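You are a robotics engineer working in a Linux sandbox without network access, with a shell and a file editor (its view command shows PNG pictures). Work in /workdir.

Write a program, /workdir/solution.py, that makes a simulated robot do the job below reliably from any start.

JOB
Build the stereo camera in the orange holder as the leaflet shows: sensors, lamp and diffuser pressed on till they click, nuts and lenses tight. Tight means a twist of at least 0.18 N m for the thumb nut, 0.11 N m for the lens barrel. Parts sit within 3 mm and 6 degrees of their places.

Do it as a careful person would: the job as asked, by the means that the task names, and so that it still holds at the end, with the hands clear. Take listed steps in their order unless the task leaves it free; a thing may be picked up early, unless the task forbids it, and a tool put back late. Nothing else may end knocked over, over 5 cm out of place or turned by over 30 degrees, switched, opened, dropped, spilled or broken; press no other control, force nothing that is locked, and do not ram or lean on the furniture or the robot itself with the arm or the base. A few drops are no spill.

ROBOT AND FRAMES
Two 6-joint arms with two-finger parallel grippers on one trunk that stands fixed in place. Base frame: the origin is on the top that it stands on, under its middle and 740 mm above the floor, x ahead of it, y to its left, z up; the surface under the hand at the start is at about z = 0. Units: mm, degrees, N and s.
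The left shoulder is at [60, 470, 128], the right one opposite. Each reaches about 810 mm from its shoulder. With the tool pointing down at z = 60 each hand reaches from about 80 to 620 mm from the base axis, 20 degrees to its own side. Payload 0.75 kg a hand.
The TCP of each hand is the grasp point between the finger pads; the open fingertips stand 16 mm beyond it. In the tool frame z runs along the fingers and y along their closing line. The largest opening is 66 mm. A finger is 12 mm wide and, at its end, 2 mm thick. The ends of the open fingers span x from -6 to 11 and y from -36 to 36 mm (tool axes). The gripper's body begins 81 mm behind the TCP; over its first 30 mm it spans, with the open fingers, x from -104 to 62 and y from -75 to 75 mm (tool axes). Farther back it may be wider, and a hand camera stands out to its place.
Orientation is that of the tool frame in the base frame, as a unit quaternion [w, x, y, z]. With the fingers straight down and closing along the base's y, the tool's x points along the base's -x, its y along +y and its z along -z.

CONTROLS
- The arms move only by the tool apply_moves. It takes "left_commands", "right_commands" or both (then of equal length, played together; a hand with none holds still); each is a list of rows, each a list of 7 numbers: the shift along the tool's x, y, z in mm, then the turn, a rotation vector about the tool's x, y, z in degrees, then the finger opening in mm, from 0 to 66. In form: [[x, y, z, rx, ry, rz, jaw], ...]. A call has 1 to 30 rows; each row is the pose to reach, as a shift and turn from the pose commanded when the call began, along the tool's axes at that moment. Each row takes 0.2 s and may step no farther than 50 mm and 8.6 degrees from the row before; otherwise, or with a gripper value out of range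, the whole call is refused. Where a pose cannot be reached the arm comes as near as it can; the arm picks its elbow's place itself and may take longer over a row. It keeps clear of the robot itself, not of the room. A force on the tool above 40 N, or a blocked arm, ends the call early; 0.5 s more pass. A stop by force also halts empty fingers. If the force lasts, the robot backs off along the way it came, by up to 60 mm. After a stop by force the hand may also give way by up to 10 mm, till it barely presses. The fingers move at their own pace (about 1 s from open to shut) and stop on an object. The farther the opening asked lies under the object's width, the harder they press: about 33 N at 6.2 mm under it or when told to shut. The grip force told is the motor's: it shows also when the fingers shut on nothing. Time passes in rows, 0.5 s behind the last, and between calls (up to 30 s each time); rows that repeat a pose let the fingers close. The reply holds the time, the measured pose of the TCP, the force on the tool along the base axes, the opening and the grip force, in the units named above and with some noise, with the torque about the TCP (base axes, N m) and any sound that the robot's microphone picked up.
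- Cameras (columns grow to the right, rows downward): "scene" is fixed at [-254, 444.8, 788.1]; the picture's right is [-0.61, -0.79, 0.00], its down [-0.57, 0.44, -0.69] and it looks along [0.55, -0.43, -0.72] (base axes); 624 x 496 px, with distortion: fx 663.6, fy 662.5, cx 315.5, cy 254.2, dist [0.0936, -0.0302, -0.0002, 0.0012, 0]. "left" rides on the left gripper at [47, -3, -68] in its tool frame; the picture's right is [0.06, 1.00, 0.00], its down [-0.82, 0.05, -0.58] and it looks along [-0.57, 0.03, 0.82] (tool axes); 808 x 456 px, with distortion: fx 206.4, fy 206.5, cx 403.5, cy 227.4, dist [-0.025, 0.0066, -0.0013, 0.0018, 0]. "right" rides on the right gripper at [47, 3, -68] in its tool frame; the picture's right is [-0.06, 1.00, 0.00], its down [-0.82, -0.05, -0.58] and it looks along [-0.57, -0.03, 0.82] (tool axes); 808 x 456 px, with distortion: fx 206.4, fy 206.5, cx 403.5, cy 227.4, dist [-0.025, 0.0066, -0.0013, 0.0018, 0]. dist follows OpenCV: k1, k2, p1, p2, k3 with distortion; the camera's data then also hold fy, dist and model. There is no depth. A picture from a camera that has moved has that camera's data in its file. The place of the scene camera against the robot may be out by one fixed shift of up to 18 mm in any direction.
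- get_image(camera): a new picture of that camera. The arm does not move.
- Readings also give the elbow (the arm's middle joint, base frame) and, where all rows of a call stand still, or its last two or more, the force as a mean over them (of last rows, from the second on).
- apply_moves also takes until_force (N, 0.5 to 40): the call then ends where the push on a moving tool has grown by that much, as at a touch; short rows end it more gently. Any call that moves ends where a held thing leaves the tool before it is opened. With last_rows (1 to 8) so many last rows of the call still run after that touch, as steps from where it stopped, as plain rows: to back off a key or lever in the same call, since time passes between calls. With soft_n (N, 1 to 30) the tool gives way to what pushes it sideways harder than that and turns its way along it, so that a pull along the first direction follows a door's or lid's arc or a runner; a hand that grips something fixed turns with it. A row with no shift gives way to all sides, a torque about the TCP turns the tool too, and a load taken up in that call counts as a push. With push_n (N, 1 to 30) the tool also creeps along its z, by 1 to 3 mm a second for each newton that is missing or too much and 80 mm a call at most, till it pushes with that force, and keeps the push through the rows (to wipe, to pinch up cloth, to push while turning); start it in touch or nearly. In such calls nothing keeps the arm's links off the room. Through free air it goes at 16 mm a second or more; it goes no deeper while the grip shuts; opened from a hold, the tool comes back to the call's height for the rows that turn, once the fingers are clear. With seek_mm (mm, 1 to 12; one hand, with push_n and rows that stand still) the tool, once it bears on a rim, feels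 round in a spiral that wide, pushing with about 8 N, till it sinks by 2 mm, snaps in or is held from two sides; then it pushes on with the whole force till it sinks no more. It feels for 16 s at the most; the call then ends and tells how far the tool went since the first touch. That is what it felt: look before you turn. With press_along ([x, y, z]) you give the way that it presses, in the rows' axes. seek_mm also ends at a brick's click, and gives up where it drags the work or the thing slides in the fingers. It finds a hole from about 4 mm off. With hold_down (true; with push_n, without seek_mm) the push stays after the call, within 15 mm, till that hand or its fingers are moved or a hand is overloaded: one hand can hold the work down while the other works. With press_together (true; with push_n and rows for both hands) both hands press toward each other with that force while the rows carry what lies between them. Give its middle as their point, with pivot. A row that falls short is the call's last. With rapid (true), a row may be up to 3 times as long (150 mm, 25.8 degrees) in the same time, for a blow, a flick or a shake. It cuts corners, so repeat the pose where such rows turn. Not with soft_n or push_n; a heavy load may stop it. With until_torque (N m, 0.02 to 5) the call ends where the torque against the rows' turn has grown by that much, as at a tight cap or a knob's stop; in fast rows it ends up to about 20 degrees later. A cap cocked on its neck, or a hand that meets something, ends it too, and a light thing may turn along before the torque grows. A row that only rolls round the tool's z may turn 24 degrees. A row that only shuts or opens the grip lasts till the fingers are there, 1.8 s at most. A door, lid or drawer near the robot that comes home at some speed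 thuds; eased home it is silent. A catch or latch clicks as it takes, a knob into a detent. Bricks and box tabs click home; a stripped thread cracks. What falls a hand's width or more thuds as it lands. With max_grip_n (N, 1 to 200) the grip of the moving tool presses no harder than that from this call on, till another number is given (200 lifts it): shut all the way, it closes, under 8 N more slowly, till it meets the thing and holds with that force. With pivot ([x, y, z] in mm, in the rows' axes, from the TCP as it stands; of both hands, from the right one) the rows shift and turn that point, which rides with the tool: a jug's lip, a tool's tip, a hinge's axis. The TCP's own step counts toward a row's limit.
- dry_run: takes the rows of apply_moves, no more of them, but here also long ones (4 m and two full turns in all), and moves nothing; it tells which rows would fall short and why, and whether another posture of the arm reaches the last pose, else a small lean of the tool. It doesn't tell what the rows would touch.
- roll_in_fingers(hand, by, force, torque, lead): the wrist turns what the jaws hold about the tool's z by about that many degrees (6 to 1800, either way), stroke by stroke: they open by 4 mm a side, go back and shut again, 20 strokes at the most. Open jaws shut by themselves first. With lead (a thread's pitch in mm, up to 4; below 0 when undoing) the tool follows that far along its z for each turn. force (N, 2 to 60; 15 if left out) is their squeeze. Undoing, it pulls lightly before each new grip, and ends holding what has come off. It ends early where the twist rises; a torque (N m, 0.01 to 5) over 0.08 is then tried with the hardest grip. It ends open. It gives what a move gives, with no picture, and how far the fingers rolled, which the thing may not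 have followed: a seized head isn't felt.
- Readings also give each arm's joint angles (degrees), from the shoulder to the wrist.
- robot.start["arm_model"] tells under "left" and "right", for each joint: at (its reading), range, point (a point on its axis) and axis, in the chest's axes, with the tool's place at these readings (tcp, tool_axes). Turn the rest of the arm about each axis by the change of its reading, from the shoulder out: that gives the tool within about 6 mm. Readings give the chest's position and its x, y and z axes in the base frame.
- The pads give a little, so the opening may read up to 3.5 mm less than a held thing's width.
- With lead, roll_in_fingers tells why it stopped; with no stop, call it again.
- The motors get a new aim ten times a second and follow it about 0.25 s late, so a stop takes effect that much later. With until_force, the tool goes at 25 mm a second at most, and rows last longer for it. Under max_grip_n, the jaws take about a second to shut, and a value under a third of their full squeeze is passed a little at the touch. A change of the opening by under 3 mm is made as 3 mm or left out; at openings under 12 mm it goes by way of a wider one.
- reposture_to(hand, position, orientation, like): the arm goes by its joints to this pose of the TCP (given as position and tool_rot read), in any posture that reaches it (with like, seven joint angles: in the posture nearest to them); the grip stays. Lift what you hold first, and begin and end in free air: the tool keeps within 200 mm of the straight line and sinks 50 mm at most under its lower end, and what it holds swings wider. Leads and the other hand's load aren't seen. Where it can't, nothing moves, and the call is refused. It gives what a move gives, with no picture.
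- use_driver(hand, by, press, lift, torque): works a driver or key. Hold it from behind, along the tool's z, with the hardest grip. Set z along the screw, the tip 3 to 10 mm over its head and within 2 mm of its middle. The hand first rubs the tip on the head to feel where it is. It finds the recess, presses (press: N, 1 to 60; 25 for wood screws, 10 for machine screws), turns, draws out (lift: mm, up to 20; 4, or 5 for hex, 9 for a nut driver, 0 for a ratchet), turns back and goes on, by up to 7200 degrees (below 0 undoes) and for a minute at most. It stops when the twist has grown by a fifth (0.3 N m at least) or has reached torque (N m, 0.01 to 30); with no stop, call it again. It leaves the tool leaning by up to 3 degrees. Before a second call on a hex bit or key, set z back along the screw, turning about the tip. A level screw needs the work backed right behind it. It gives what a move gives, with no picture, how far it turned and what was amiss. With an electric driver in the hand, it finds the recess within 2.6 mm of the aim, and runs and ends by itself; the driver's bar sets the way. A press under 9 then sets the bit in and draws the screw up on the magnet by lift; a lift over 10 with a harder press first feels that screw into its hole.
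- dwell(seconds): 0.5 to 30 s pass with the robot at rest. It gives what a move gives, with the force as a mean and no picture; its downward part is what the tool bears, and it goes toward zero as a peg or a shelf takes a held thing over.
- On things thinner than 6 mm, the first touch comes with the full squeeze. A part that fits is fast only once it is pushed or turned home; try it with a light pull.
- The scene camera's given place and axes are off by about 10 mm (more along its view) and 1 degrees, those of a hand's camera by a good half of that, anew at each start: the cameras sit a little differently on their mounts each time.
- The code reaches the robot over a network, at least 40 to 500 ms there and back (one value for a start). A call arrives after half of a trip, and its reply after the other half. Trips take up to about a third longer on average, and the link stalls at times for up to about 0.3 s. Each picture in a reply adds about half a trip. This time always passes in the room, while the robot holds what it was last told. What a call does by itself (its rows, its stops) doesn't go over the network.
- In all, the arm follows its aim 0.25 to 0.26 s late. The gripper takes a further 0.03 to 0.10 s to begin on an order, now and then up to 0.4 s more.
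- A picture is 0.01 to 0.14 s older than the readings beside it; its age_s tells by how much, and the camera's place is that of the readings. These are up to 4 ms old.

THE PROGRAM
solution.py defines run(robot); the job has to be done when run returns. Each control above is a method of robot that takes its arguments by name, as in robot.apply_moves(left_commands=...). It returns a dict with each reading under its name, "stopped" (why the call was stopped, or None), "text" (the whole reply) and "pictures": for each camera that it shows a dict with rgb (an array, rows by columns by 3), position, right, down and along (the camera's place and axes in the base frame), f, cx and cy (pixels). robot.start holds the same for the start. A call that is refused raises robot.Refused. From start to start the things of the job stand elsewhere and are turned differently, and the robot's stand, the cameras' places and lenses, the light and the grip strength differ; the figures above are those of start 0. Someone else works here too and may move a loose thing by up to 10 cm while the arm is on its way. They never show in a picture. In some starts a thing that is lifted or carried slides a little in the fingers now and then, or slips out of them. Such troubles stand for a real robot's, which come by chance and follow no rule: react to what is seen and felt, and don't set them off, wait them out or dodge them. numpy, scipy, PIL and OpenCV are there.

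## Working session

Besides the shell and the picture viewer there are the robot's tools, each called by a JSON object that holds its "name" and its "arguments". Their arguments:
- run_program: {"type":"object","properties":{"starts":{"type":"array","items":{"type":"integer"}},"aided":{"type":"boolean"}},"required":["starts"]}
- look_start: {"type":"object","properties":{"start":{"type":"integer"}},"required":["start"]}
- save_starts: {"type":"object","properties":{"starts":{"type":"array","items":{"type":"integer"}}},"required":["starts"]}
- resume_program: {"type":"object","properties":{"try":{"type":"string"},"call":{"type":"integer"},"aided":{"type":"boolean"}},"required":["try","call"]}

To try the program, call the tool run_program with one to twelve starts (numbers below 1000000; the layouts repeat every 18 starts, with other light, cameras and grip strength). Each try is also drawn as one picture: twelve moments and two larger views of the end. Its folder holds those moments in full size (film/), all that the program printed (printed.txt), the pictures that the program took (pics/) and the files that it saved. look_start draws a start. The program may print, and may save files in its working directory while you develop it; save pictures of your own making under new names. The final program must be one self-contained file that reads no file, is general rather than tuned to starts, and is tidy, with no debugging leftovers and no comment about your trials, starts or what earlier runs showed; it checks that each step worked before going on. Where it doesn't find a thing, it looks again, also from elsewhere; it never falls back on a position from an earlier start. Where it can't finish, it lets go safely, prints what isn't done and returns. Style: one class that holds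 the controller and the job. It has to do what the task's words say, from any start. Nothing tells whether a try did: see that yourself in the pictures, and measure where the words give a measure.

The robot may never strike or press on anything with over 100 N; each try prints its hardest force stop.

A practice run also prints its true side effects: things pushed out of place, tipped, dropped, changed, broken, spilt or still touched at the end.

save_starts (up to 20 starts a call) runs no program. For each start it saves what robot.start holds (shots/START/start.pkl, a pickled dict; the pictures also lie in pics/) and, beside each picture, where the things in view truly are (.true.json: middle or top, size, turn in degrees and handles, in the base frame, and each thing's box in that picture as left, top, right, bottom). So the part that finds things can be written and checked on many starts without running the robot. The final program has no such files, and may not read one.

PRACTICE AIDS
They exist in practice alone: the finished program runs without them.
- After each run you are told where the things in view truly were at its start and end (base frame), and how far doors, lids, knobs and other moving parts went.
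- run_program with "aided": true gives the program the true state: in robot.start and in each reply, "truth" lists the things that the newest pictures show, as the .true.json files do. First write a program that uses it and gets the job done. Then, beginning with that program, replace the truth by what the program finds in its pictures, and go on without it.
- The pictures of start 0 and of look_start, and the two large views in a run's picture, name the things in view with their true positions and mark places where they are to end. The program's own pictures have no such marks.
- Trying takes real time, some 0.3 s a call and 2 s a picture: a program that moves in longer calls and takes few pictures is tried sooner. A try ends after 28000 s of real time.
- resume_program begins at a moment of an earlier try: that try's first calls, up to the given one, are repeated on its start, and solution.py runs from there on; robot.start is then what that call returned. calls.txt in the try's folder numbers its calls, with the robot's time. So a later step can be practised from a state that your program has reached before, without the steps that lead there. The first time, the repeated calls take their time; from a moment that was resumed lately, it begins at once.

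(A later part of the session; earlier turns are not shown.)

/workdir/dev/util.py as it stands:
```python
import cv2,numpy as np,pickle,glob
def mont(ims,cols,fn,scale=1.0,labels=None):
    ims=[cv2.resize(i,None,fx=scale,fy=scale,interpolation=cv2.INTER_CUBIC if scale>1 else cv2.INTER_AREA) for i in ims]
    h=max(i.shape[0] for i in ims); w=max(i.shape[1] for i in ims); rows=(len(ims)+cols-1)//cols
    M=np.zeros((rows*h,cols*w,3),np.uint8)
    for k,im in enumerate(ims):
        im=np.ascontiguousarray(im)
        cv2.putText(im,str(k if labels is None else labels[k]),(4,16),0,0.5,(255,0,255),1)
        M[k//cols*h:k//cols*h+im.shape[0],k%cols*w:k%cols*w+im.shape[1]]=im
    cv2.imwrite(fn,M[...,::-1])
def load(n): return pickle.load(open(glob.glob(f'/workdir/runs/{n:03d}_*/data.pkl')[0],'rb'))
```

```bash
cd /workdir; cat dev/shape0.py dev/fing2.py
```

```text
from vis0 import *
class Shape:
    """solids + edge curves in own frame"""
    def __init__(s): s.boxes=[]; s.cyls=[]; s.items=[]
    def box(s,cx,cy,sx,sy,z0,z1,w=None,rnd=0,edges='all',tag=''):
        s.boxes.append((cx-sx/2+rnd,cy-sy/2+rnd,z0+rnd,cx+sx/2-rnd,cy+sy/2-rnd,z1-rnd))
        if edges: s.items.append(('box',(cx,cy,sx,sy,z0,z1,rnd,edges),w,tag))
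    def cyl(s,cx,cy,r,z0,z1,w=None,edges='all',tag=''):
        s.cyls.append((cx,cy,r,z0,z1))
        if edges: s.items.append(('cyl',(cx,cy,r,z0,z1,edges),w,tag))
    def ring(s,cx,cy,r,z,w=None,tag=''): s.items.append(('ring',(cx,cy,r,z),w,tag))
    def rect(s,cx,cy,sx,sy,z,w=None,tag=''): s.items.append(('rect',(cx,cy,sx,sy,z),w,tag))
    def hides(s,P,eye):
        D=eye-P; D=np.where(np.abs(D)<1e-9,1e-9,D); hid=np.zeros(len(P),bool); e=0.15
        for b in s.boxes:
            a=(np.array(b[:3])+e-P)/D; c=(np.array(b[3:])-e-P)/D
            hid|=np.maximum(np.minimum(a,c).max(1),0)<np.minimum(np.maximum(a,c).min(1),1)
        for cx,cy,r,z0,z1 in s.cyls:
            a=(z0+e-P[:,2])/D[:,2]; c=(z1-e-P[:,2])/D[:,2]; lo=np.maximum(np.minimum(a,c),0); hi=np.minimum(np.maximum(a,c),1)
            q=P[:,:2]-[cx,cy]; t=np.clip(-(q*D[:,:2]).sum(1)/(D[:,:2]**2).sum(1),lo,np.maximum(hi,lo))
            hid|=(lo<hi)&(np.linalg.norm(q+t[:,None]*D[:,:2],axis=1)<r-e)
        return hid
    def edges(s,eye,N=None):
        out=[]
        def line(a,b,o,w,tag,rnd=0,key=None):
            a=np.array(a,float);b=np.array(b,float);L=np.linalg.norm(b-a)
            n=int(np.clip(L/2.5,2,40))
            if N is not None: n=N.setdefault(key,n)
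            m=min(1.2/L,.3); t=np.linspace(m,1-m,n)[:,None]; P=a+(b-a)*t; tn=np.tile((b-a)/L,(n,1))
            nn=np.cross(tn,eye-P); nn/=np.linalg.norm(nn,axis=1)[:,None]; nn*=np.sign(nn@np.array(o,float))[:,None]
            out.append((P+rnd*nn,tn,nn,w,tag))
        def arc(cx,cy,r,z,w,tag,keep=None,key=None):
            n=int(np.clip(r*4,12,48))
            if N is not None: n=N.setdefault(key,n)
            a=np.arange(n)*2*np.pi/n; o=np.c_[np.cos(a),np.sin(a),0*a]; P=o*r+[cx,cy,z]; tn=np.c_[-o[:,1],o[:,0],0*a]
            k=np.ones(n,bool) if keep is None else keep(((eye-P)*o).sum(1)>0)
            if N is not None: k=N.setdefault((key,'k'),k)
            out.append((P[k],tn[k],o[k],w,tag))
        for j,(kind,g,w,tag) in enumerate(s.items):
            if kind=='ring': arc(*g,w,tag,key=j)
            elif kind=='rect':
                cx,cy,sx,sy,z=g
                for i,(u,v) in enumerate(((1,0),(-1,0),(0,1),(0,-1))):
                    line([cx+(u-abs(v))*sx/2,cy+(v-abs(u))*sy/2,z],[cx+(u+abs(v))*sx/2,cy+(v+abs(u))*sy/2,z],[u,v,0],w,tag,key=(j,i))
            elif kind=='box':
                cx,cy,sx,sy,z0,z1,rnd,ed=g; c=np.array([cx,cy,(z0+z1)/2]); h=np.array([sx/2,sy/2,(z1-z0)/2])-rnd; I=np.eye(3)
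                for ax in range(3):
                    i,k=(ax+1)%3,(ax+2)%3
                    for si in(1,-1):
                        for sk in(1,-1):
                            fi=si*(eye[i]-c[i])>h[i]; fk=sk*(eye[k]-c[k])>h[k]
                            if N is not None: fi,fk=N.setdefault((j,ax,si,sk,'f'),(fi,fk))
                            top=(i==2 and si==1) or (k==2 and sk==1)
                            if not(fi or fk) or (ed=='top' and not top) or (ed=='sil' and fi and fk) or h[ax]<1.5: continue
                            m=c+si*h[i]*I[i]+sk*h[k]*I[k]
                            if fi and fk: line(m-h[ax]*I[ax],m+h[ax]*I[ax],(m-c)*[1,1,0],w if ed=='top' else None,tag+'i',0,key=(j,ax,si,sk))
                            else: line(m-h[ax]*I[ax],m+h[ax]*I[ax],m-c,w,tag,rnd,key=(j,ax,si,sk))
            elif kind=='cyl':
                cx,cy,r,z0,z1,ed=g
                if ed!='side': arc(cx,cy,r,z1,w,tag,(lambda f:~f) if ed=='sil' else None,key=(j,0))
                if ed in('all','sil'): arc(cx,cy,r,z0,w,tag,lambda f:f,key=(j,1))
                d=eye[:2]-[cx,cy]; L=np.linalg.norm(d)
                far=L>r*1.5
                if N is not None: far=N.setdefault((j,'far'),far)
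                if ed!='top' and far and z1-z0>3:
                    for sg in(1,-1):
                        a=np.arctan2(d[1],d[0])+sg*np.arccos(r/L); o=np.array([np.cos(a),np.sin(a),0]); p=o*r+[cx,cy,0]
                        line(p+[0,0,z0],p+[0,0,z1],o,w,tag,key=(j,sg,'s'))
        P,tn,o=(np.vstack([e[i] for e in out]) for i in range(3))
        W=np.vstack([np.tile(e[3] if e[3] is not None else (0,0,0),(len(e[0]),1)) for e in out]).astype(float)
        return P,tn,o,W,np.hstack([[e[4]]*len(e[0]) for e in out])
def project_edges(v,M,P,tn,o):
    Pc=ap(M,P); uv=v.proj(Pc); d=v.proj(ap(M,P+.1*tn))-uv; n=np.c_[d[:,1],-d[:,0]]; n/=np.linalg.norm(n,axis=1)[:,None]+1e-12
    n*=np.where(((v.proj(ap(M,P+.1*o))-uv)*n).sum(1)<0,-1,1)[:,None]
    return Pc,uv,n
def peaksW(s,uv,n,r,W,sig=None):
    t=np.arange(-r-1,r+1.01,0.5)
    pr=s.samp(s.im,uv[:,None]+n[:,None]*t[None,:,None])
    g=pr[:,:-2]-pr[:,2:]; t=t[1:-1]
    g=np.where(W.any(1)[:,None],(g*W[:,None]).sum(2),np.linalg.norm(g,axis=2)/1.73)
    pk=(g[:,1:-1]>=g[:,:-2])&(g[:,1:-1]>g[:,2:])
    sc=np.where(pk,g[:,1:-1],0)*np.exp(-0.5*(t[1:-1]/(sig or r))**2)
    k=sc.argmax(1)+1; i=np.arange(len(k))
    a,b,c=g[i,k-1],g[i,k],g[i,k+1]
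    off=t[k]+0.25*(a-c)/np.minimum(a-2*b+c,-1e-6)
    ok=(sc.max(1)>0)&(uv[:,0]>3)&(uv[:,0]<s.w-4)&(uv[:,1]>3)&(uv[:,1]<s.h-4)
    return np.where(ok,off,0),np.where(ok,b,0)
NOM={'left':X(np.array([47,-3,-68, -28.094, -26.422, 83.632])),'right':X(np.array([47,3,-68,-26.86, -28.564, 90.188]))}
def eyeT(h,x): return T(p=x[:3])@NOM[h]@T(rv(x[3:]))
def finger_mask(v,E,w):
    """pixels covered by fingers (generous below the tips)"""
    m=np.zeros((v.h,v.w),np.uint8); M=inv(E)
    for s in(1,-1):
        pts=np.array([[8.5,-.2,16],[8.5,1.3,16],[-1.5,-.2,16],[16.5,19.5,-24],[17,1,-30],[22,30,-36],[22,34,-55],[-26,6.8,-52],[-30,8,-66],[-30,40,-66],[10,40,-66]])
        P=(pts+[0,w/2,0])*[1,s,1]; Pc=ap(M,P); q=Pc[:,:2]/np.maximum(Pc[:,2:],3)*v.f+v.c
        cv2.fillConvexPoly(m,cv2.convexHull(np.round(q).astype(np.int32)),1)
    return cv2.dilate(m,np.ones((7,7),np.uint8))
def measure(v,sh,M,r,mask=None,N=None,others=(),sig=None):
    eye=inv(M)[:3,3]; P,tn,o,W,tag=sh.edges(eye,N); Pc,uv,n=project_edges(v,M,P,tn,o)
    vis=~sh.hides(P,eye)&(Pc[:,2]>15)&(np.abs(Pc[:,0])<2.1*Pc[:,2])&(uv[:,0]>3)&(uv[:,0]<v.w-4)&(uv[:,1]>3)&(uv[:,1]<v.h-4)
    for s2,M2 in others: A=inv(M2); vis&=~s2.hides(ap(A,Pc),A[:3,3])
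    if mask is not None: ij=np.clip(np.round(uv).astype(int),0,[v.w-1,v.h-1]); vis&=mask[ij[:,1],ij[:,0]]==0
    off,st=peaksW(v,uv,n,r,W,sig)
    return dict(P=P,uv=uv,n=n,off=off,st=st,vis=vis,tag=tag,q=uv+n*off[:,None])
def fit(v,sh,M,mask=None,ranges=(20,12,8,5,3,2,2),prior=(20,20,20,6,6,6),thr=6,others=()):
    x=np.zeros(6); M0=M
    for r in ranges:
        m=measure(v,sh,M0@X(x),r,mask,others=others); k=m['vis']&(m['st']>thr); P,q,n=m['P'][k],m['q'][k],m['n'][k]; sg=max(.35,r/6)
        f=lambda x:((v.proj(ap(M0@X(x),P))-q)*n).sum(1)
        for _ in range(5):
            e=f(x); J=np.stack([(f(x+d*1e-3)-e)/1e-3 for d in np.eye(6)],1); w=1/(1+(e/sg)**2/2)/sg**2/4
            H=J.T@(J*w[:,None])+np.diag(1/np.array(prior)**2); x=x-np.linalg.solve(H,J.T@(w*e)+x/np.array(prior)**2)
    M=M0@X(x); m=measure(v,sh,M,2,mask,others=others); m['good']=m['vis']&(m['st']>thr)&(np.abs(m['off'])<.8); m['H']=H
    return M,m
def draw(v,ms,z=2,gamma=1):
    im=cv2.resize((255*(v.rgb/255.)**gamma).astype(np.uint8),None,fx=z,fy=z,interpolation=cv2.INTER_CUBIC)
    for m in ms:
        for u,g in zip(m['uv'][m['vis']],m.get('good',m['vis'])[m['vis']]): cv2.circle(im,tuple(np.round(u*z+(z-1)/2).astype(int)),1,(0,255,0) if g else (255,0,255),-1)
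    return im
def rectify(v,M,z,xr,yr,res=6):
    x,y=np.meshgrid(np.arange(xr[0]*res,xr[1]*res)/res,np.arange(yr[0]*res,yr[1]*res)/res)
    im=np.clip(v.samp(v.rgb.astype(np.float32),v.proj(ap(M,np.stack([x,y,0*x+z],-1)))),0,255).astype(np.uint8)
    for a in range(int(np.ceil(xr[0]/10))*10,int(xr[1]),10):
        c=int((a-xr[0])*res); im[::6,c]=(255,0,255); cv2.putText(im,str(a),(c+1,im.shape[0]-3),0,.35,(0,0,0),1)
    for a in range(int(np.ceil(yr[0]/10))*10,int(yr[1]),10):
        c=int((a-yr[0])*res); im[c,::6]=(255,0,255); cv2.putText(im,str(a),(1,c-1),0,.35,(0,0,0),1)
    return im
import sys; sys.path.insert(0,'/workdir/dev')
from vis0 import *; from util import *
from scipy.optimize import least_squares
import itertools
S=load(4)['shots']
st=[pickle.load(open(f'shots/{i}/start.pkl','rb')) for i in range(18)]
NOM={'left':X(np.array([47,-3,-68, -28.094, -26.422, 83.632])),'right':X(np.array([47,3,-68,-26.86, -28.564, 90.188]))}
items=[]
for i,s in enumerate(st):
    for k,h in enumerate(NOM): items.append((2*i+k,h,View(s['pictures'][h]),s[h+'_width']))
for i in range(6): items.append((0,'left',View(S[i]),S[i]['read']['left_width']))
for i in range(25,31): items.append((1,'right',View(S[i]),S[i]['read']['right_width']))
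# geometry: P1(tip near inner), P2(tip far inner), A0 (x,y @z=16), A1 (x,y @ z=-25), C1 (x,y @ z=-45)
g0=np.array([0,-1.6,16,0,0,0, 8.6,1,18.3,23.5,-26.3,6.85])
def pts(g,w):
    P1=np.array([8.5,g[0],g[2]]);P2=np.array([g[1],g[0],16]);A0=np.r_[g[6:8],16];A1=np.r_[g[8:10],-34];C1=np.r_[g[10:12],-52]
    out=[];tan=[];ins=[];lab=[]
    for k,(a,b,n,t0,t1,i) in enumerate(((A0,A1,20,.05,.8,[0,-1,0]),(P1,P2,7,.2,.8,[0,1,0]),(P2,C1,20,.04,.92,[0,1,0]))):
        if k==1 and w<30: continue
        if k==2 and w<15: continue
        t=np.linspace(t0,t1,n)[:,None]
        for s in(1,-1):
            out.append((a+(b-a)*t+[0,w/2,0])*[1,s,1]); tan.append(np.tile((b-a)*[1,s,1]/np.linalg.norm(b-a),(n,1))); ins.append(np.tile(np.array(i)*[1,s,1],(n,1))); lab+=[k]*n
    return np.vstack(out),np.vstack(tan),np.vstack(ins),np.array(lab)
def cam(h,x): return T(p=x[:3])@NOM[h]@T(rv(x[3:]))
def geo(v,h,x,g,w):
    P,t,i,l=pts(g,w); M=inv(cam(h,x)); uv=v.proj(ap(M,P)); d=v.proj(ap(M,P+.1*t))-uv; n=np.c_[d[:,1],-d[:,0]]; n/=np.linalg.norm(n,axis=1)[:,None]
    n*=-np.sign(((v.proj(ap(M,P+.1*i))-uv)*n).sum(1))[:,None]
    return uv,n,l
xs=np.zeros((36,6))
for c,h,v,w in items[:36]:
    dark=cv2.GaussianBlur(np.clip((110-v.im.max(2))/40,0,1),(0,0),1.5); best=(-1e9,)
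    R=NOM[h][:3,:3]
    for d in itertools.product(np.arange(-9,9.1,1.5),np.arange(-9,9.1,1.5),np.arange(-24,24.1,3)):
        x=np.r_[R@d,0,0,0]; uv,n,l=geo(v,h,x,g0,w)
        sc=(v.samp(dark,(uv-3*n)[None])-v.samp(dark,(uv+3*n)[None]))[0]; sc=sc.mean()+sc[l==1].mean()*.5
        if sc>best[0]: best=(sc,x)
    xs[c]=best[1]
g=g0.copy()
for it,r in enumerate((10,8,6,4,3,2,2)):
    obs=[]
    for c,h,v,w in items:
        uv,n,l=geo(v,h,xs[c],g,w); o,s=v.peaks(uv,n,r,[-.3,-.4,-.3]); obs.append((uv+n*o[:,None],n,(s>12)*1.))
    def res(p):
        g=p[:12]; x=p[12:].reshape(-1,6); out=[]
        for (c,h,v,w),(q,n,ok) in zip(items,obs):
            uv=v.proj(ap(inv(cam(h,x[c])),pts(g,w)[0])); e=((uv-q)*n).sum(1)*ok/.3; out.append(np.sign(e)*np.sqrt(2*np.log1p(e*e/2)))
        return np.r_[np.hstack(out),(x/[6,6,6,.5,.5,.5]).ravel()]
    sp=np.zeros((len(res(np.r_[g,xs.ravel()])),12+216)); k=0
    for (c,h,v,w),(q,n,ok) in zip(items,obs): sp[k:k+len(q),:12]=1; sp[k:k+len(q),12+6*c:18+6*c]=1; k+=len(q)
    sp[k:,12:]=np.eye(216)
    p=np.r_[g,xs.ravel()]
    from scipy.optimize._numdiff import approx_derivative
    for _ in range(4):
        J=approx_derivative(res,p,sparsity=sp,method='2-point',abs_step=1e-4).toarray(); e=res(p); p=p-np.linalg.solve(J.T@J+1e-3*np.eye(len(p)),J.T@e)*(0.7 if it<3 else 1)
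    g=p[:12]; xs=p[12:].reshape(-1,6); print(it,g,np.median(np.abs(e))*.3)
for c in range(2): print(c//2,items[c][1],NOM[items[c][1]][:3,:3].T@xs[c,:3],xs[c,3:])
pickle.dump((g,xs),open('dev/fing.pkl','wb'))

ims=[]
for k in(0,1,7,19,38,44):
    c,h,v,w=items[k]; uv,n,l=geo(v,h,xs[c],g,w); o,s=v.peaks(uv,n,2,[-.3,-.4,-.3]); print(k,[np.round(o[l==j][::3],1) for j in range(3)])
    im=cv2.resize(v.rgb,None,fx=4,fy=4,interpolation=cv2.INTER_CUBIC)
    for u in uv: cv2.circle(im,tuple(np.round(u*4+1.5).astype(int)),1,(255,0,0),-1)
    ims.append(im[640:1000,1130:2130])
mont(ims,2,'v/a.png',.9)
print(xs.mean(0),xs.std(0))
```

View /workdir/start0/pics/000_scene.png

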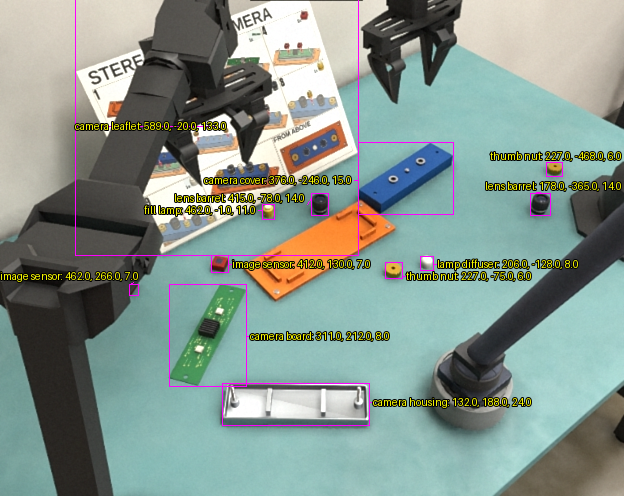

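```bash
cd /workdir; cat dev/geo3.py dev/kin0.py dev/kin1.py; cat dev/exp5.py; cat dev/exp4.py; cat dev/cat.sh; cat runs/007_start19/printed.txt | tail -30; cat shots/0/pics/*scene*.true.json | head -c 1500
```

```text
from geo1 import *
YE=(.5,.3,-.8); RD=(.8,-.8,0); DK=(-.3,-.4,-.3); WH=(.3,.4,.3)
neg=lambda w:tuple(-a for a in w)
G=dict(hL=250,hW=90,hH=8,hr=2,hsx=115,hsy=35,hsr=4.3,hsz=8.6, cL=190,cW=54,cH=22,cbx=36,cbr=8.1,cbi=5,cbz=27,chx=82,chr=3,cpr=4,cpz=29,
 bL=180,bW=44,bH=1.6,bhx=82,bhr=3.25,bpx=36,bpw=10,bpz=5,bsw=24,bsl=24,bsz=14, gL=190,gW=54,gH=12,gr=1,gsx=82,gsr=2.5,gsz=46,gbr=5.5,gbz=12,
 sW=22,sH=13,sr=.5,sc=11,nr=12.3,nH=12,ni=2.7,lr=13.6,lH=28,li=9.5,lz=10,lr2=11.8,ar=9,aH=16,ar2=5.5,aH2=21)
def shapes(G):
    g=type('g',(),G); o={}
    s=o['holder']=Shape(); s.box(0,0,g.hL,g.hW,0,g.hH,OR,edges='sil',rnd=g.hr)
    for a in(1,-1):
        s.box(a*99,0,6,44,6,14,edges=None)
        for b in(1,-1): s.ring(a*g.hsx,b*g.hsy,g.hsr,g.hsz,neg(OR)); s.box(a*75,b*31,30,6,6,14,edges=None)
    s=o['cover']=Shape(); s.box(0,0,g.cL,g.cW,0,g.cH,BL,edges='sil')
    for a in(1,-1): s.cyl(a*g.cbx,0,g.cbr,g.cH,g.cbz,(1,0,0),edges='top'); s.ring(a*g.cbx,0,g.cbi,g.cbz,DK); s.ring(a*g.chx,0,g.chr,g.cH,(0,-.3,-.7))
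    s.cyl(0,0,g.cpr,g.cH,g.cpz,(.8,0,-.6),edges='sil')
    s=o['board']=Shape(); s.box(0,0,g.bL,g.bW,0,g.bH,GR,edges='sil'); s.box(0,0,g.bsl,g.bsw,g.bH,g.bsz,DK,edges='sil')
    for a in(1,-1): s.ring(a*g.bhx,0,g.bhr,g.bH,neg(GR)); s.box(a*g.bpx,0,g.bpw,g.bpw,g.bH,g.bpz,(.5,0,.5),edges='sil')
    s=o['housing']=Shape(); s.box(0,0,g.gL,g.gW,0,g.gH,NT,edges='top',rnd=g.gr)
    for a in(1,-1): s.cyl(a*g.gsx,0,g.gsr,g.gbz+3,g.gsz,None,edges='sil')
    s=o['sensor']=Shape(); s.box(0,0,g.sW,g.sW,0,g.sH,RD,edges='sil',rnd=g.sr); s.rect(0,0,g.sc,g.sc,g.sH,neg(RD))
    s=o['nut']=Shape(); s.cyl(0,0,g.nr,0,g.nH,YE,edges='sil'); s.ring(0,0,g.ni,g.nH,neg(YE))
    s=o['lens']=Shape(); s.cyl(0,0,g.lr,g.lz,g.lH,DK,edges='sil'); s.cyl(0,0,g.lr2,0,g.lz,DK,edges='sil'); s.ring(0,0,g.li,g.lH,DK)
    s=o['lamp']=Shape(); s.cyl(0,0,g.ar,0,g.aH,YE,edges='sil'); s.cyl(0,0,g.ar2,g.aH,g.aH2,(.3,.3,.5),edges='sil')
    return o
O=[['holder',340,-20,-90],['cover',376,-246,-85],['board',311,212,-56],['housing',132,188,-130],['sensor',412,130,37],['sensor',462,266,33],['nut',227,-75,0],['lens',178,-365,0],['lens',415,-78,0],['lamp',462,-1,0]]
O0=np.array([o[1:] for o in O],float); OP=O0.copy(); OS=np.array([[30,30,10]]+[[.3,.3,.3]]*(len(O)-1))
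pose=lambda p:X([p[0],p[1],0,0,0,p[2]])
main={'housing':3,'board':2,'sensor':2,'holder':0,'cover':1,'nut':0,'diff':0,'lamp':0}
if __name__=='__main__':
    ids=list(range(6,25))+list(range(31,37))+[38,39,40,43,44,45,46,47]; V={i:view(i) for i in ids}; C={}
    sh=shapes(G)
    for i in ids:
        k=main[S[i]['tag']]; v=V[i]; h=S[i]['cam']; e=[1.5,0,0,.8,-.7,1.2] if h=='left' else [0,-4,0,1,3,.7]; C[i]=T(rv(e[3:])@v.tool[:3,:3],v.tool[:3,3]+e[:3])@E[h]
    keys=list(G); G0=dict(G)
    for it,r in enumerate((8,8,6,6,5,4,4,3,3,2,2,2,2)):
        sh=shapes(G); nG=len(keys); n=nG+OP.size+6*len(ids); H=np.zeros((n,n)); b=np.zeros(n); tot=[]
        shd={k:shapes({**G,k:G[k]+1e-3}) for k in keys}
        for ii,i in enumerate(ids):
            v=V[i]
            for k,o in enumerate(O):
                if k==8 and i>42: continue
                M=inv(C[i])@pose(OP[k])
                if np.linalg.norm(M[:3,3])>(300 if k<4 else 220) or M[2,3]<20: continue
                N={}; m=measure(v,sh[o[0]],M,r,v.mask,N,others=[(sh[q[0]],inv(C[i])@pose(OP[j])) for j,q in enumerate(O) if j!=k]); ok=m['vis']&(m['st']>8)
                if ok.sum()<8: continue
                P,q,nn=m['P'][ok],m['q'][ok],m['n'][ok]; f=lambda M,P:((v.proj(ap(M,P))-q)*nn).sum(1); e=f(M,P); J=np.zeros((len(e),n)); eye=inv(M)[:3,3]
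                pre={'holder':'h','cover':'c','board':'b','housing':'g','sensor':'s','nut':'n','lens':'l','lamp':'a'}[o[0]]
                for j,key in enumerate(keys):
                    if key[0]==pre:
                        P2=shd[key][o[0]].edges(eye,N)[0]
                        if len(P2)==len(ok): J[:,j]=(f(M,P2[ok])-e)/1e-3
                for j in range(3): J[:,nG+3*k+j]=(f(inv(C[i])@pose(OP[k]+np.eye(3)[j]*1e-3),P)-e)/1e-3
                for j in range(6): J[:,nG+OP.size+6*ii+j]=(f(inv(C[i]@X(np.eye(6)[j]*1e-3))@pose(OP[k]),P)-e)/1e-3
                sg=max(.35,r/5); w=1/(1+(e/sg)**2/2)/sg**2/4; H+=J.T@(J*w[:,None]); b+=J.T@(w*e); tot.append(e)
        pr=np.r_[[1/(.05 if k in('cL','bL') else (.1 if it<5 else 2))**2 for k in keys],1/OS.ravel()**2,np.ones(6*len(ids))*(1 if it<3 else .01)]
        b+=pr*np.r_[[G[k]-G0[k] for k in keys],(OP-O0).ravel(),np.zeros(6*len(ids))]; H+=np.diag(pr); d=-np.linalg.solve(H,b)
        for j,k in enumerate(keys): G[k]+=d[j]
        OP+=d[nG:nG+OP.size].reshape(-1,3)
        for ii,i in enumerate(ids): C[i]=C[i]@X(d[nG+OP.size+6*ii:][:6])
    print(it,np.median(np.abs(np.hstack(tot))))
    sd=np.sqrt(np.diag(inv(H))); print(', '.join(f'{k}={G[k]:.2f}({sd[j]:.2f})' for j,k in enumerate(keys))); print(OP)
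    for ii,i in enumerate(ids):
        v=V[i]; h=S[i]['cam']; tt=C[i]@inv(E[h]); print(i,h,np.array(S[i]['read'][h+'_joint angles'])[[0,1,3,4,5,6]],'dp',tt[:3,3]-v.tool[:3,3],'dr',lg(tt[:3,:3]@v.tool[:3,:3].T),sd[nG+OP.size+6*ii:][3:6].max().round(2))
    pickle.dump((G,OP,C),open('/workdir/dev/geo.pkl','wb'))

    sh=shapes(G); ims=[]
    for i in(9,16,45,44):
        v=V[i]; ms=[]
        for k,o in enumerate(O):
            M=inv(C[i])@pose(OP[k]); m=measure(v,sh[o[0]],M,2,v.mask); m['good']=(m['st']>8)&(np.abs(m['off'])<.7); ms.append(m)
        ims.append(draw(v,ms)[:640,330:1300])
    mont(ims,2,'v/a.png')
from vis0 import *
class Kin:
    def __init__(s,start,h):
        am=start['arm_model'][h]; J=[j for j,r in enumerate(am['range']) if r[1]>r[0]]; s.J=J; s.h=h
        c=np.array([0,0,128.])
        s.ax=np.array([am['axis'][j] for j in J]); s.ax/=np.linalg.norm(s.ax,axis=1)[:,None]; s.pt=np.array([am['point'][j] for j in J])+c
        s.at=np.array(am['at'])[J]; s.rng=np.array(am['range'])[J]; s.M=T(ortho(np.array(am['tool_axes']).T),np.array(am['tcp'])+c)
    def fk(s,q,jac=False):
        M=np.eye(4); A=[];P=[]; Rs=Rot.from_rotvec(s.ax*np.radians(q-s.at)[:,None]).as_matrix()
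        for a,p,R in zip(s.ax,s.pt,Rs):
            A.append(M[:3,:3]@a); P.append(ap(M,p)); M=M@T(R,p-R@p)
        M=M@s.M
        if not jac: return M
        A=np.array(A); return M,np.r_[np.cross(A,M[:3,3]-np.array(P)).T*np.pi/180,A.T]
    def ik(s,M,q):
        q=np.array(q,float)
        for _ in range(30):
            A,J=s.fk(q,True); e=np.r_[M[:3,3]-A[:3,3],lg(M[:3,:3]@A[:3,:3].T)]
            if np.abs(e).max()<1e-4: break
            d=np.linalg.solve(J.T@J+1e-4*np.eye(6),J.T@e); q+=d*min(1,20/np.abs(d).max())
        return q
    def read(s,r):
        h=s.h; q=np.array(r[h+'_joint angles'])[s.J]; M=toolT(r,h); A,J=s.fk(q,True); e=np.r_[M[:3,3]-A[:3,3],lg(M[:3,:3]@A[:3,:3].T)]
        W=np.diag(1/np.array([.07]*3+[.04]*3)**2)
        return q+np.linalg.solve(J.T@W@J+np.eye(6)/.04**2,J.T@W@e)
    def tau(s,r):
        J=s.fk(s.read(r),True)[1]; return J[:3].T@np.array(r[s.h+'_wrist_force'])*180/np.pi/1000+J[3:].T@np.array(r[s.h+'_ft_torque'])
from geo3 import *
from scipy.optimize import least_squares
G,OP,C=pickle.load(open('/workdir/dev/geo.pkl','rb'))
def fk(h,q):
    sy=1 if h=='left' else -1
    am=AM[h]; M=np.eye(4)
    for j in (0,1,3,4,5,6):
        a=np.array(am['axis'][j]); a=a/np.linalg.norm(a); p=np.array(am['point'][j])+[0,0,128]; R=rv(a*(q[j]-am['at'][j])); M=M@T(R,p-R@p)
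    return M@T(ortho(np.array(am['tool_axes']).T),np.array(am['tcp'])+[0,0,128])
AM=load(4)['start']['arm_model']
for h in('left','right'):
    ids=[i for i in C if S[i]['cam']==h and i not in(6,43)]
    tools={i:view(i).tool for i in ids}; Q={i:np.array(S[i]['read'][h+'_joint angles']) for i in ids}
    print('fk err',np.abs([unX(inv(fk(h,Q[i]))@tools[i]) for i in ids]).max(0))
    def model(x,i):
        q=Q[i].copy(); d=np.zeros(7); d[[0,1,3,4,5,6]]=x[:6]
        A=fk(h,q); B=fk(h,q+d); return X(np.r_[x[6:9],x[15:17],0])@B@inv(A)@tools[i]@X(x[9:15])
    def res(x,pr):
        o=[]
        for i in ids:
            m=model(x,i); t=C[i]@inv(E[h]); o.append(np.r_[(t[:3,3]-m[:3,3])/.4,lg(t[:3,:3]@m[:3,:3].T)/.2])
        return np.r_[np.hstack(o),x/pr]
    for nm,pr in(('joint',[3]*6+[1e-3]*11),('joint+base',[3]*6+[20]*3+[1e-3]*8),('joint+tool',[3]*6+[1e-3]*3+[20]*3+[3]*3+[1e-3]*2),('all',[3]*6+[20]*6+[3]*5)):
        r=least_squares(res,np.zeros(17),args=(np.array(pr),),x_scale=pr); e=r.fun[:-17].reshape(-1,6)*[.4,.4,.4,.2,.2,.2]; print(h,nm,r.x,e.std(0))
import pickle,time
def run(robot):
    st=robot.start; ch={h:make_chain(st['arm_model'][h],np.array(st['chest position'])) for h in HANDS}
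    def rd(r,h):
        w,x,y,z=r[h+'_tool_rot']; return frame(Rotation.from_quat([x,y,z,w]).as_matrix(),r[h+'_position'])
    aim={h:pointing_down(*(np.array(st[h+'_position'])+[0,0,3])) for h in HANDS}; out=[]; t0=time.time()
    for (x,y,z),jaw in(((440,300,230),66),((250,230,250),45),((50,240,250),30)):
        goal={h:pointing_down(x,y*s,z) for h,s in zip(HANDS,(1,-1))}
        n=max(5,int(max(norm(pose_gap(goal[h],aim[h])[:3]) for h in HANDS)/40)+1)
        r=robot.apply_moves(**{h+'_commands':[[*map(float,as_six(inv(aim[h])@between(aim[h],goal[h],min(1,i/n)))),jaw] for i in range(1,n+2)] for h in HANDS}); aim=goal
        print(r['stopped'],[pose_gap(rd(r,h),aim[h]).round(1) for h in HANDS])
        for h in HANDS:
            p=robot.get_image(camera=h); out.append((h,p['pictures'][h],{k:v for k,v in r.items() if k!='pictures'},p.get('truth')))
    pickle.dump((st,out),open('data.pkl','wb')); print('real',t0,time.time())
def run(robot):
    b=B(robot); rng=np.random.default_rng(0)
    b.go('right',[250,-330,200])
    h='left'; k=Kin(robot.start,h)
    def play(qs):
        p0,R0=b.cmd[h]; M0=T(R0,p0); rows=[]
        for q in qs: rows.append([*map(float,unX(inv(M0)@k.fk(q))),66.])
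        M=k.fk(qs[-1]); b.cmd[h]=(M[:3,3],M[:3,:3])
        r=b.call('apply_moves',left_commands=rows)
        if r['stopped']: print(r['stopped'])
        return r
    A=np.array([.5,2.0,-1.0,.7,-.8,.8])
    for c in([330,60,100],[250,250,80]):
        b.go(h,c,down(-30),hold=3)
        for name,amp,n,per in(('none',0,3,1),('a',1,12,1),('b',1.5,12,1),('c',1,24,1),('d',1.5,24,1),('e',1,24,2),('f',.7,24,1),('dwell',0,1,1)):
            Es=[];Ec=[]; t0=time.time(); s0=b.last['time_s']
            for i in range(8):
                M=T(rv(rng.normal(size=3)*.7)@down(-30),np.array(c)+rng.normal(size=3)*[4,4,6]); q=k.ik(M,k.read(b.last))
                r=play([q]+[q+A*amp*(-1)**(j//per)*(1-.8*j/n) for j in range(n)]+[q])
                if name=='dwell': r=b.call('dwell',seconds=30)
                Es.append(k.read(r)-q); Ec.append(np.array(r['left_position'])-M[:3,3])
            print(name,'q mean',np.mean(Es,0),'sd',np.std(Es,0),'p mean',np.mean(Ec,0),'sd',np.std(Ec,0),'real',round((time.time()-t0)/8,2),'sim',round((b.last['time_s']-s0)/8,1))
    b.save()
#!/bin/bash
cd /workdir/dev; cat "$@" | grep -v '^from \(vis0\|kin0\|shape0\|base0\) import' > ../solution.py
None [array([-2.7,  1.6, -3.7,  0.2,  0.5, -0.1]), array([ 4.8,  2. , -7.7, -0.3,  1.6,  0. ])]
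None [array([ 0.5, -4. , -7.3,  0.9,  0.5, -0.1]), array([ 1.3,  1. ,  1.7, -0.3,  0.6,  0.1])]
None [array([-0.6, -2.2, -5.1,  1.1, -0.6, -0.2]), array([ 1.4,  2.5,  2.4, -0.5, -0.1,  0. ])]
real 1798094582.3076437 1798094596.0434458
{"time_s": 0.0, "things": [{"name": "camera housing", "centre": [132.0, 188.0, 24.0], "size": [190.0, 54.0, 47.0], "yaw": -130.0, "tilt": 0, "foot_top_z": [0.0, 47.0], "box": [222, 383, 369, 425]}, {"name": "camera board", "centre": [311.0, 212.0, 8.0], "size": [180.0, 44.0, 15.0], "yaw": -56.0, "tilt": 0, "foot_top_z": [0.0, 15.0], "box": [169, 284, 246, 386]}, {"name": "camera cover", "centre": [376.0, -246.0, 15.0], "size": [190.0, 54.0, 29.0], "yaw": -85.0, "tilt": 0, "foot_top_z": [0.0, 29.0], "box": [358, 142, 453, 214]}, {"name": "image sensor", "centre": [412.0, 130.0, 7.0], "size": [22.0, 22.0, 13.0], "yaw": 37.0, "tilt": 0, "foot_top_z": [0.0, 13.0], "box": [211, 255, 228, 272]}, {"name": "thumb nut", "centre": [227.0, -75.0, 6.0], "size": [26.0, 26.0, 12.0], "yaw": -1.0, "tilt": 0, "foot_top_z": [0.0, 12.0], "box": [385, 262, 402, 278]}, {"name": "lens barrel", "centre": [178.0, -365.0, 14.0], "size": [28.0, 28.0, 28.0], "yaw": 51.0, "tilt": 0, "foot_top_z": [0.0, 28.0], "box": [530, 193, 550, 215]}, {"name": "image sensor", "centre": [462.0, 266.0, 7.0], "size": [22.0, 22.0, 13.0], "yaw": 33.0, "tilt": 0, "foot_top_z": [0.0, 13.0], "box": [129, 284, 138, 295]}, {"name": "thumb nut", "centre": [227.0, -468.0, 6.0], "size": [26.0, 26.0, 12.0], "yaw": -120.0, "tilt": 0, "foot_top_z": [0.0, 12.0], "box": [546, 162, 562, 176]}, {"name": "lens barrel", "centre": [415.0, -78.0, 14.0], "size": [28.0, 28.0, 28.0], "yaw": -175.0, "tilt": 0, "foot_top_z": [0.0, 28.0], "box":
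```

```bash
cd /workdir; cat > /tmp/v1.py <<'E'
import sys; sys.path.insert(0,'/workdir/dev')
from util import *
st,out=pickle.load(open('runs/007_start19/data.pkl','rb'))
mont([o[1]['rgb'] for o in out],2,'v/a.png',.9)
E
python3 /tmp/v1.py
```

```text
(no output)
```

View /workdir/v/a.png

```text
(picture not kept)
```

```bash
cd /workdir; cat > /tmp/v1.py <<'E'
import sys; sys.path.insert(0,'/workdir/dev')
from util import *
st,out=pickle.load(open('runs/007_start19/data.pkl','rb'))
h,p,r,t=out[2]
print({k:v for k,v in p.items() if k!='rgb'}); print({k:v for k,v in r.items() if k.startswith('left')}); print(r['text'][:900])
print(st['arm_model']['left'])
ims=[]
for s in (21,23,25,27,29,32,33,19):
    st,out=pickle.load(open(f'runs/007_start{s}/data.pkl','rb'))
    for k in (2,3):
        rgb=out[k][1]['rgb'][:230]; hsv=cv2.cvtColor(cv2.GaussianBlur(rgb.astype(np.float32),(0,0),.6)/255,cv2.COLOR_RGB2HSV); H,S,V=hsv.transpose(2,0,1)
        m=(H>160)&(H<200)&(S>.15)&(V>.25); print(s,k,np.percentile(H[m],[2,50,98]).round(),np.percentile(S[m],[2,50,98]).round(2),np.percentile(V[m],[2,50,98]).round(2),rgb[m].mean(0).round())
E
python3 /tmp/v1.py
```

```text
{'position': array([203.7, 221.1, 311.3]), 'right': array([-0.0588,  0.9981,  0.0154]), 'down': array([0.8221, 0.0396, 0.5678]), 'along': array([ 0.5662,  0.0462, -0.8229]), 'f': 206.4, 'cx': 403.5, 'cy': 227.4, 'fy': 206.5, 'dist': array([-0.025 ,  0.0066, -0.0013,  0.0018,  0.    ]), 'model': 'radial', 'age_s': 0.086}
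{'left_position': [250.5, 226.0, 242.7], 'left_tool_rot': [-0.004, 0.001, 1.0, 0.008], 'left_wrist_force': [5.2, -7.5, 2.6], 'left_ft_torque': [-0.15, -0.13, -0.04], 'left_width': 45.0, 'left_finger_force': 0.0, 'left_joint angles': [52.1, -8.7, 0.0, 97.1, -0.1, 92.7, 51.9], 'left_elbow': [68.0, 459.9, 434.2], "left joints allow a turn about the tool's z of": [220.0, -120.0]}
time_s: 5.5
left_position: [250.5, 226.0, 242.7]
left_tool_rot: [-0.004, 0.001, 1.0, 0.008]
left_wrist_force: [5.2, -7.5, 2.6]
left_ft_torque: [-0.15, -0.13, -0.04]
left_width: 45.0
left_finger_force: 0.0
left_joint angles: [52.1, -8.7, 0.0, 97.1, -0.1, 92.7, 51.9]
left_elbow: [68.0, 459.9, 434.2]
right_position: [251.3, -229.0, 251.7]
right_tool_rot: [-0.005, -0.001, 1.0, -0.003]
right_wrist_force: [5.6, 6.7, 4.1]
right_ft_torque: [0.21, -0.08, 0.0]
right_width: 45.0
right_finger_force: 0.1
right_joint angles: [51.4, -9.2, 0.0, 95.8, 0.3, 94.1, 51.3]
right_elbow: [66.9, -462.1, 434.1]
left joints allow a turn about the tool's z of: [220.0, -120.0]
right joints allow a turn about the tool's z of: [120.0, -220.0]
chest position: [-0.1, 0.0, 128.0]
chest axes: [[1.0, 0.0, 0.0], [0.0, 1.0, 0.0], [0.0, 0.0, 1.0]]
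{'at': [30.95, -11.94, 0.0, 92.51, -0.06, 99.88, 30.8], 'range': [[-175.0, 175.0], [-104.0, 70.0], [0.0, 0.0], [2.0, 178.0], [-175.0, 175.0], [-105.0, 126.0], [-175.0, 175.0]], 'point': [[60.0, 470.0, -48.0], [60.0, 470.0, 0.0], [60.0, 470.0, 0.0], [56.7, 472.0, 305.9], [225.9, 370.5, 338.6], [310.5, 319.8, 355.0], [309.9, 320.3, 250.3]], 'axis': [[0.0, 0.0, -1.0], [0.5143, 0.8576, 0.0], [0.0, 0.0, 0.0], [0.5143, 0.8576, 0.0], [-0.846, 0.5073, -0.1639], [0.5141, 0.8577, 0.001], [0.0062, -0.0049, 1.0]], 'slides': [False, False, False, False, False, False, False], 'tcp': [309.4, 320.7, 155.3], 'tool_axes': [[-1.0, 0.0017, 0.0054], [0.0017, 1.0, 0.0049], [-0.0054, 0.0049, -1.0]]}
21 2 [163. 167. 171.] [0.17 0.22 0.27] [0.5  0.73 0.81] [140. 180. 171.]
21 3 [161. 165. 169.] [0.19 0.22 0.26] [0.48 0.65 0.73] [126. 162. 153.]
23 2 [173. 176. 179.] [0.18 0.24 0.28] [0.46 0.67 0.81] [129. 169. 166.]
23 3 [172. 176. 179.] [0.17 0.21 0.25] [0.5  0.68 0.74] [133. 169. 166.]
25 2 [167. 170. 173.] [0.19 0.24 0.29] [0.42 0.6  0.71] [113. 149. 143.]
25 3 [168. 171. 175.] [0.2  0.24 0.28] [0.46 0.73 0.82] [138. 181. 174.]
27 2 [172. 175. 179.] [0.2  0.26 0.3 ] [0.46 0.71 0.81] [129. 173. 170.]
27 3 [176. 179. 182.] [0.19 0.24 0.28] [0.44 0.69 0.78] [132. 174. 173.]
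29 2 [169. 174. 179.] [0.18 0.25 0.29] [0.37 0.54 0.65] [103. 136. 132.]
29 3 [167. 172. 177.] [0.2  0.25 0.29] [0.38 0.6  0.67] [110. 146. 142.]
32 2 [169. 174. 177.] [0.18 0.24 0.29] [0.43 0.69 0.84] [130. 170. 166.]
32 3 [161. 165. 170.] [0.16 0.2  0.25] [0.44 0.65 0.74] [128. 161. 153.]
33 2 [170. 174. 177.] [0.17 0.24 0.28] [0.49 0.69 0.79] [130. 170. 166.]
33 3 [178. 181. 184.] [0.21 0.26 0.3 ] [0.42 0.58 0.64] [108. 145. 146.]
19 2 [181. 185. 188.] [0.21 0.26 0.3 ] [0.49 0.69 0.79] [128. 169. 172.]
19 3 [174. 178. 181.] [0.21 0.26 0.3 ] [0.42 0.59 0.64] [109. 146. 145.]
```

```bash
cd /workdir; cat > /tmp/v2.py <<'E'
import sys; sys.path.insert(0,'/workdir/dev')
from util import *
S=load(4)['shots']
print([(i,s['tag'],s['cam'][0]) for i,s in enumerate(S)])
ims=[S[i]['rgb'][20:260,220:590] for i in (9,10,16,21,36,44,45,46,47)]
mont(ims,3,'v/a.png',1.35,labels=(9,10,16,21,36,44,45,46,47))
E
python3 /tmp/v2.py
```

```text
[(0, 'jaw', 'l'), (1, 'jaw', 'l'), (2, 'jaw', 'l'), (3, 'jaw', 'l'), (4, 'jaw', 'l'), (5, 'jaw', 'l'), (6, 'housing', 'l'), (7, 'housing', 'l'), (8, 'housing', 'l'), (9, 'housing', 'l'), (10, 'housing', 'l'), (11, 'housing', 'l'), (12, 'board', 'l'), (13, 'board', 'l'), (14, 'board', 'l'), (15, 'board', 'l'), (16, 'board', 'l'), (17, 'sensor', 'l'), (18, 'sensor', 'l'), (19, 'sensor', 'l'), (20, 'holder', 'l'), (21, 'holder', 'l'), (22, 'holder', 'l'), (23, 'holder', 'l'), (24, 'holder', 'l'), (25, 'jaw', 'r'), (26, 'jaw', 'r'), (27, 'jaw', 'r'), (28, 'jaw', 'r'), (29, 'jaw', 'r'), (30, 'jaw', 'r'), (31, 'cover', 'r'), (32, 'cover', 'r'), (33, 'cover', 'r'), (34, 'cover', 'r'), (35, 'cover', 'r'), (36, 'cover', 'r'), (37, 'nut', 'r'), (38, 'nut', 'r'), (39, 'diff', 'r'), (40, 'diff', 'r'), (41, 'lens', 'r'), (42, 'lens', 'r'), (43, 'lamp', 'r'), (44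, 'lamp', 'r'), (45, 'holder', 'r'), (46, 'holder', 'r'), (47, 'holder', 'r'), (48, '', 's')]
```

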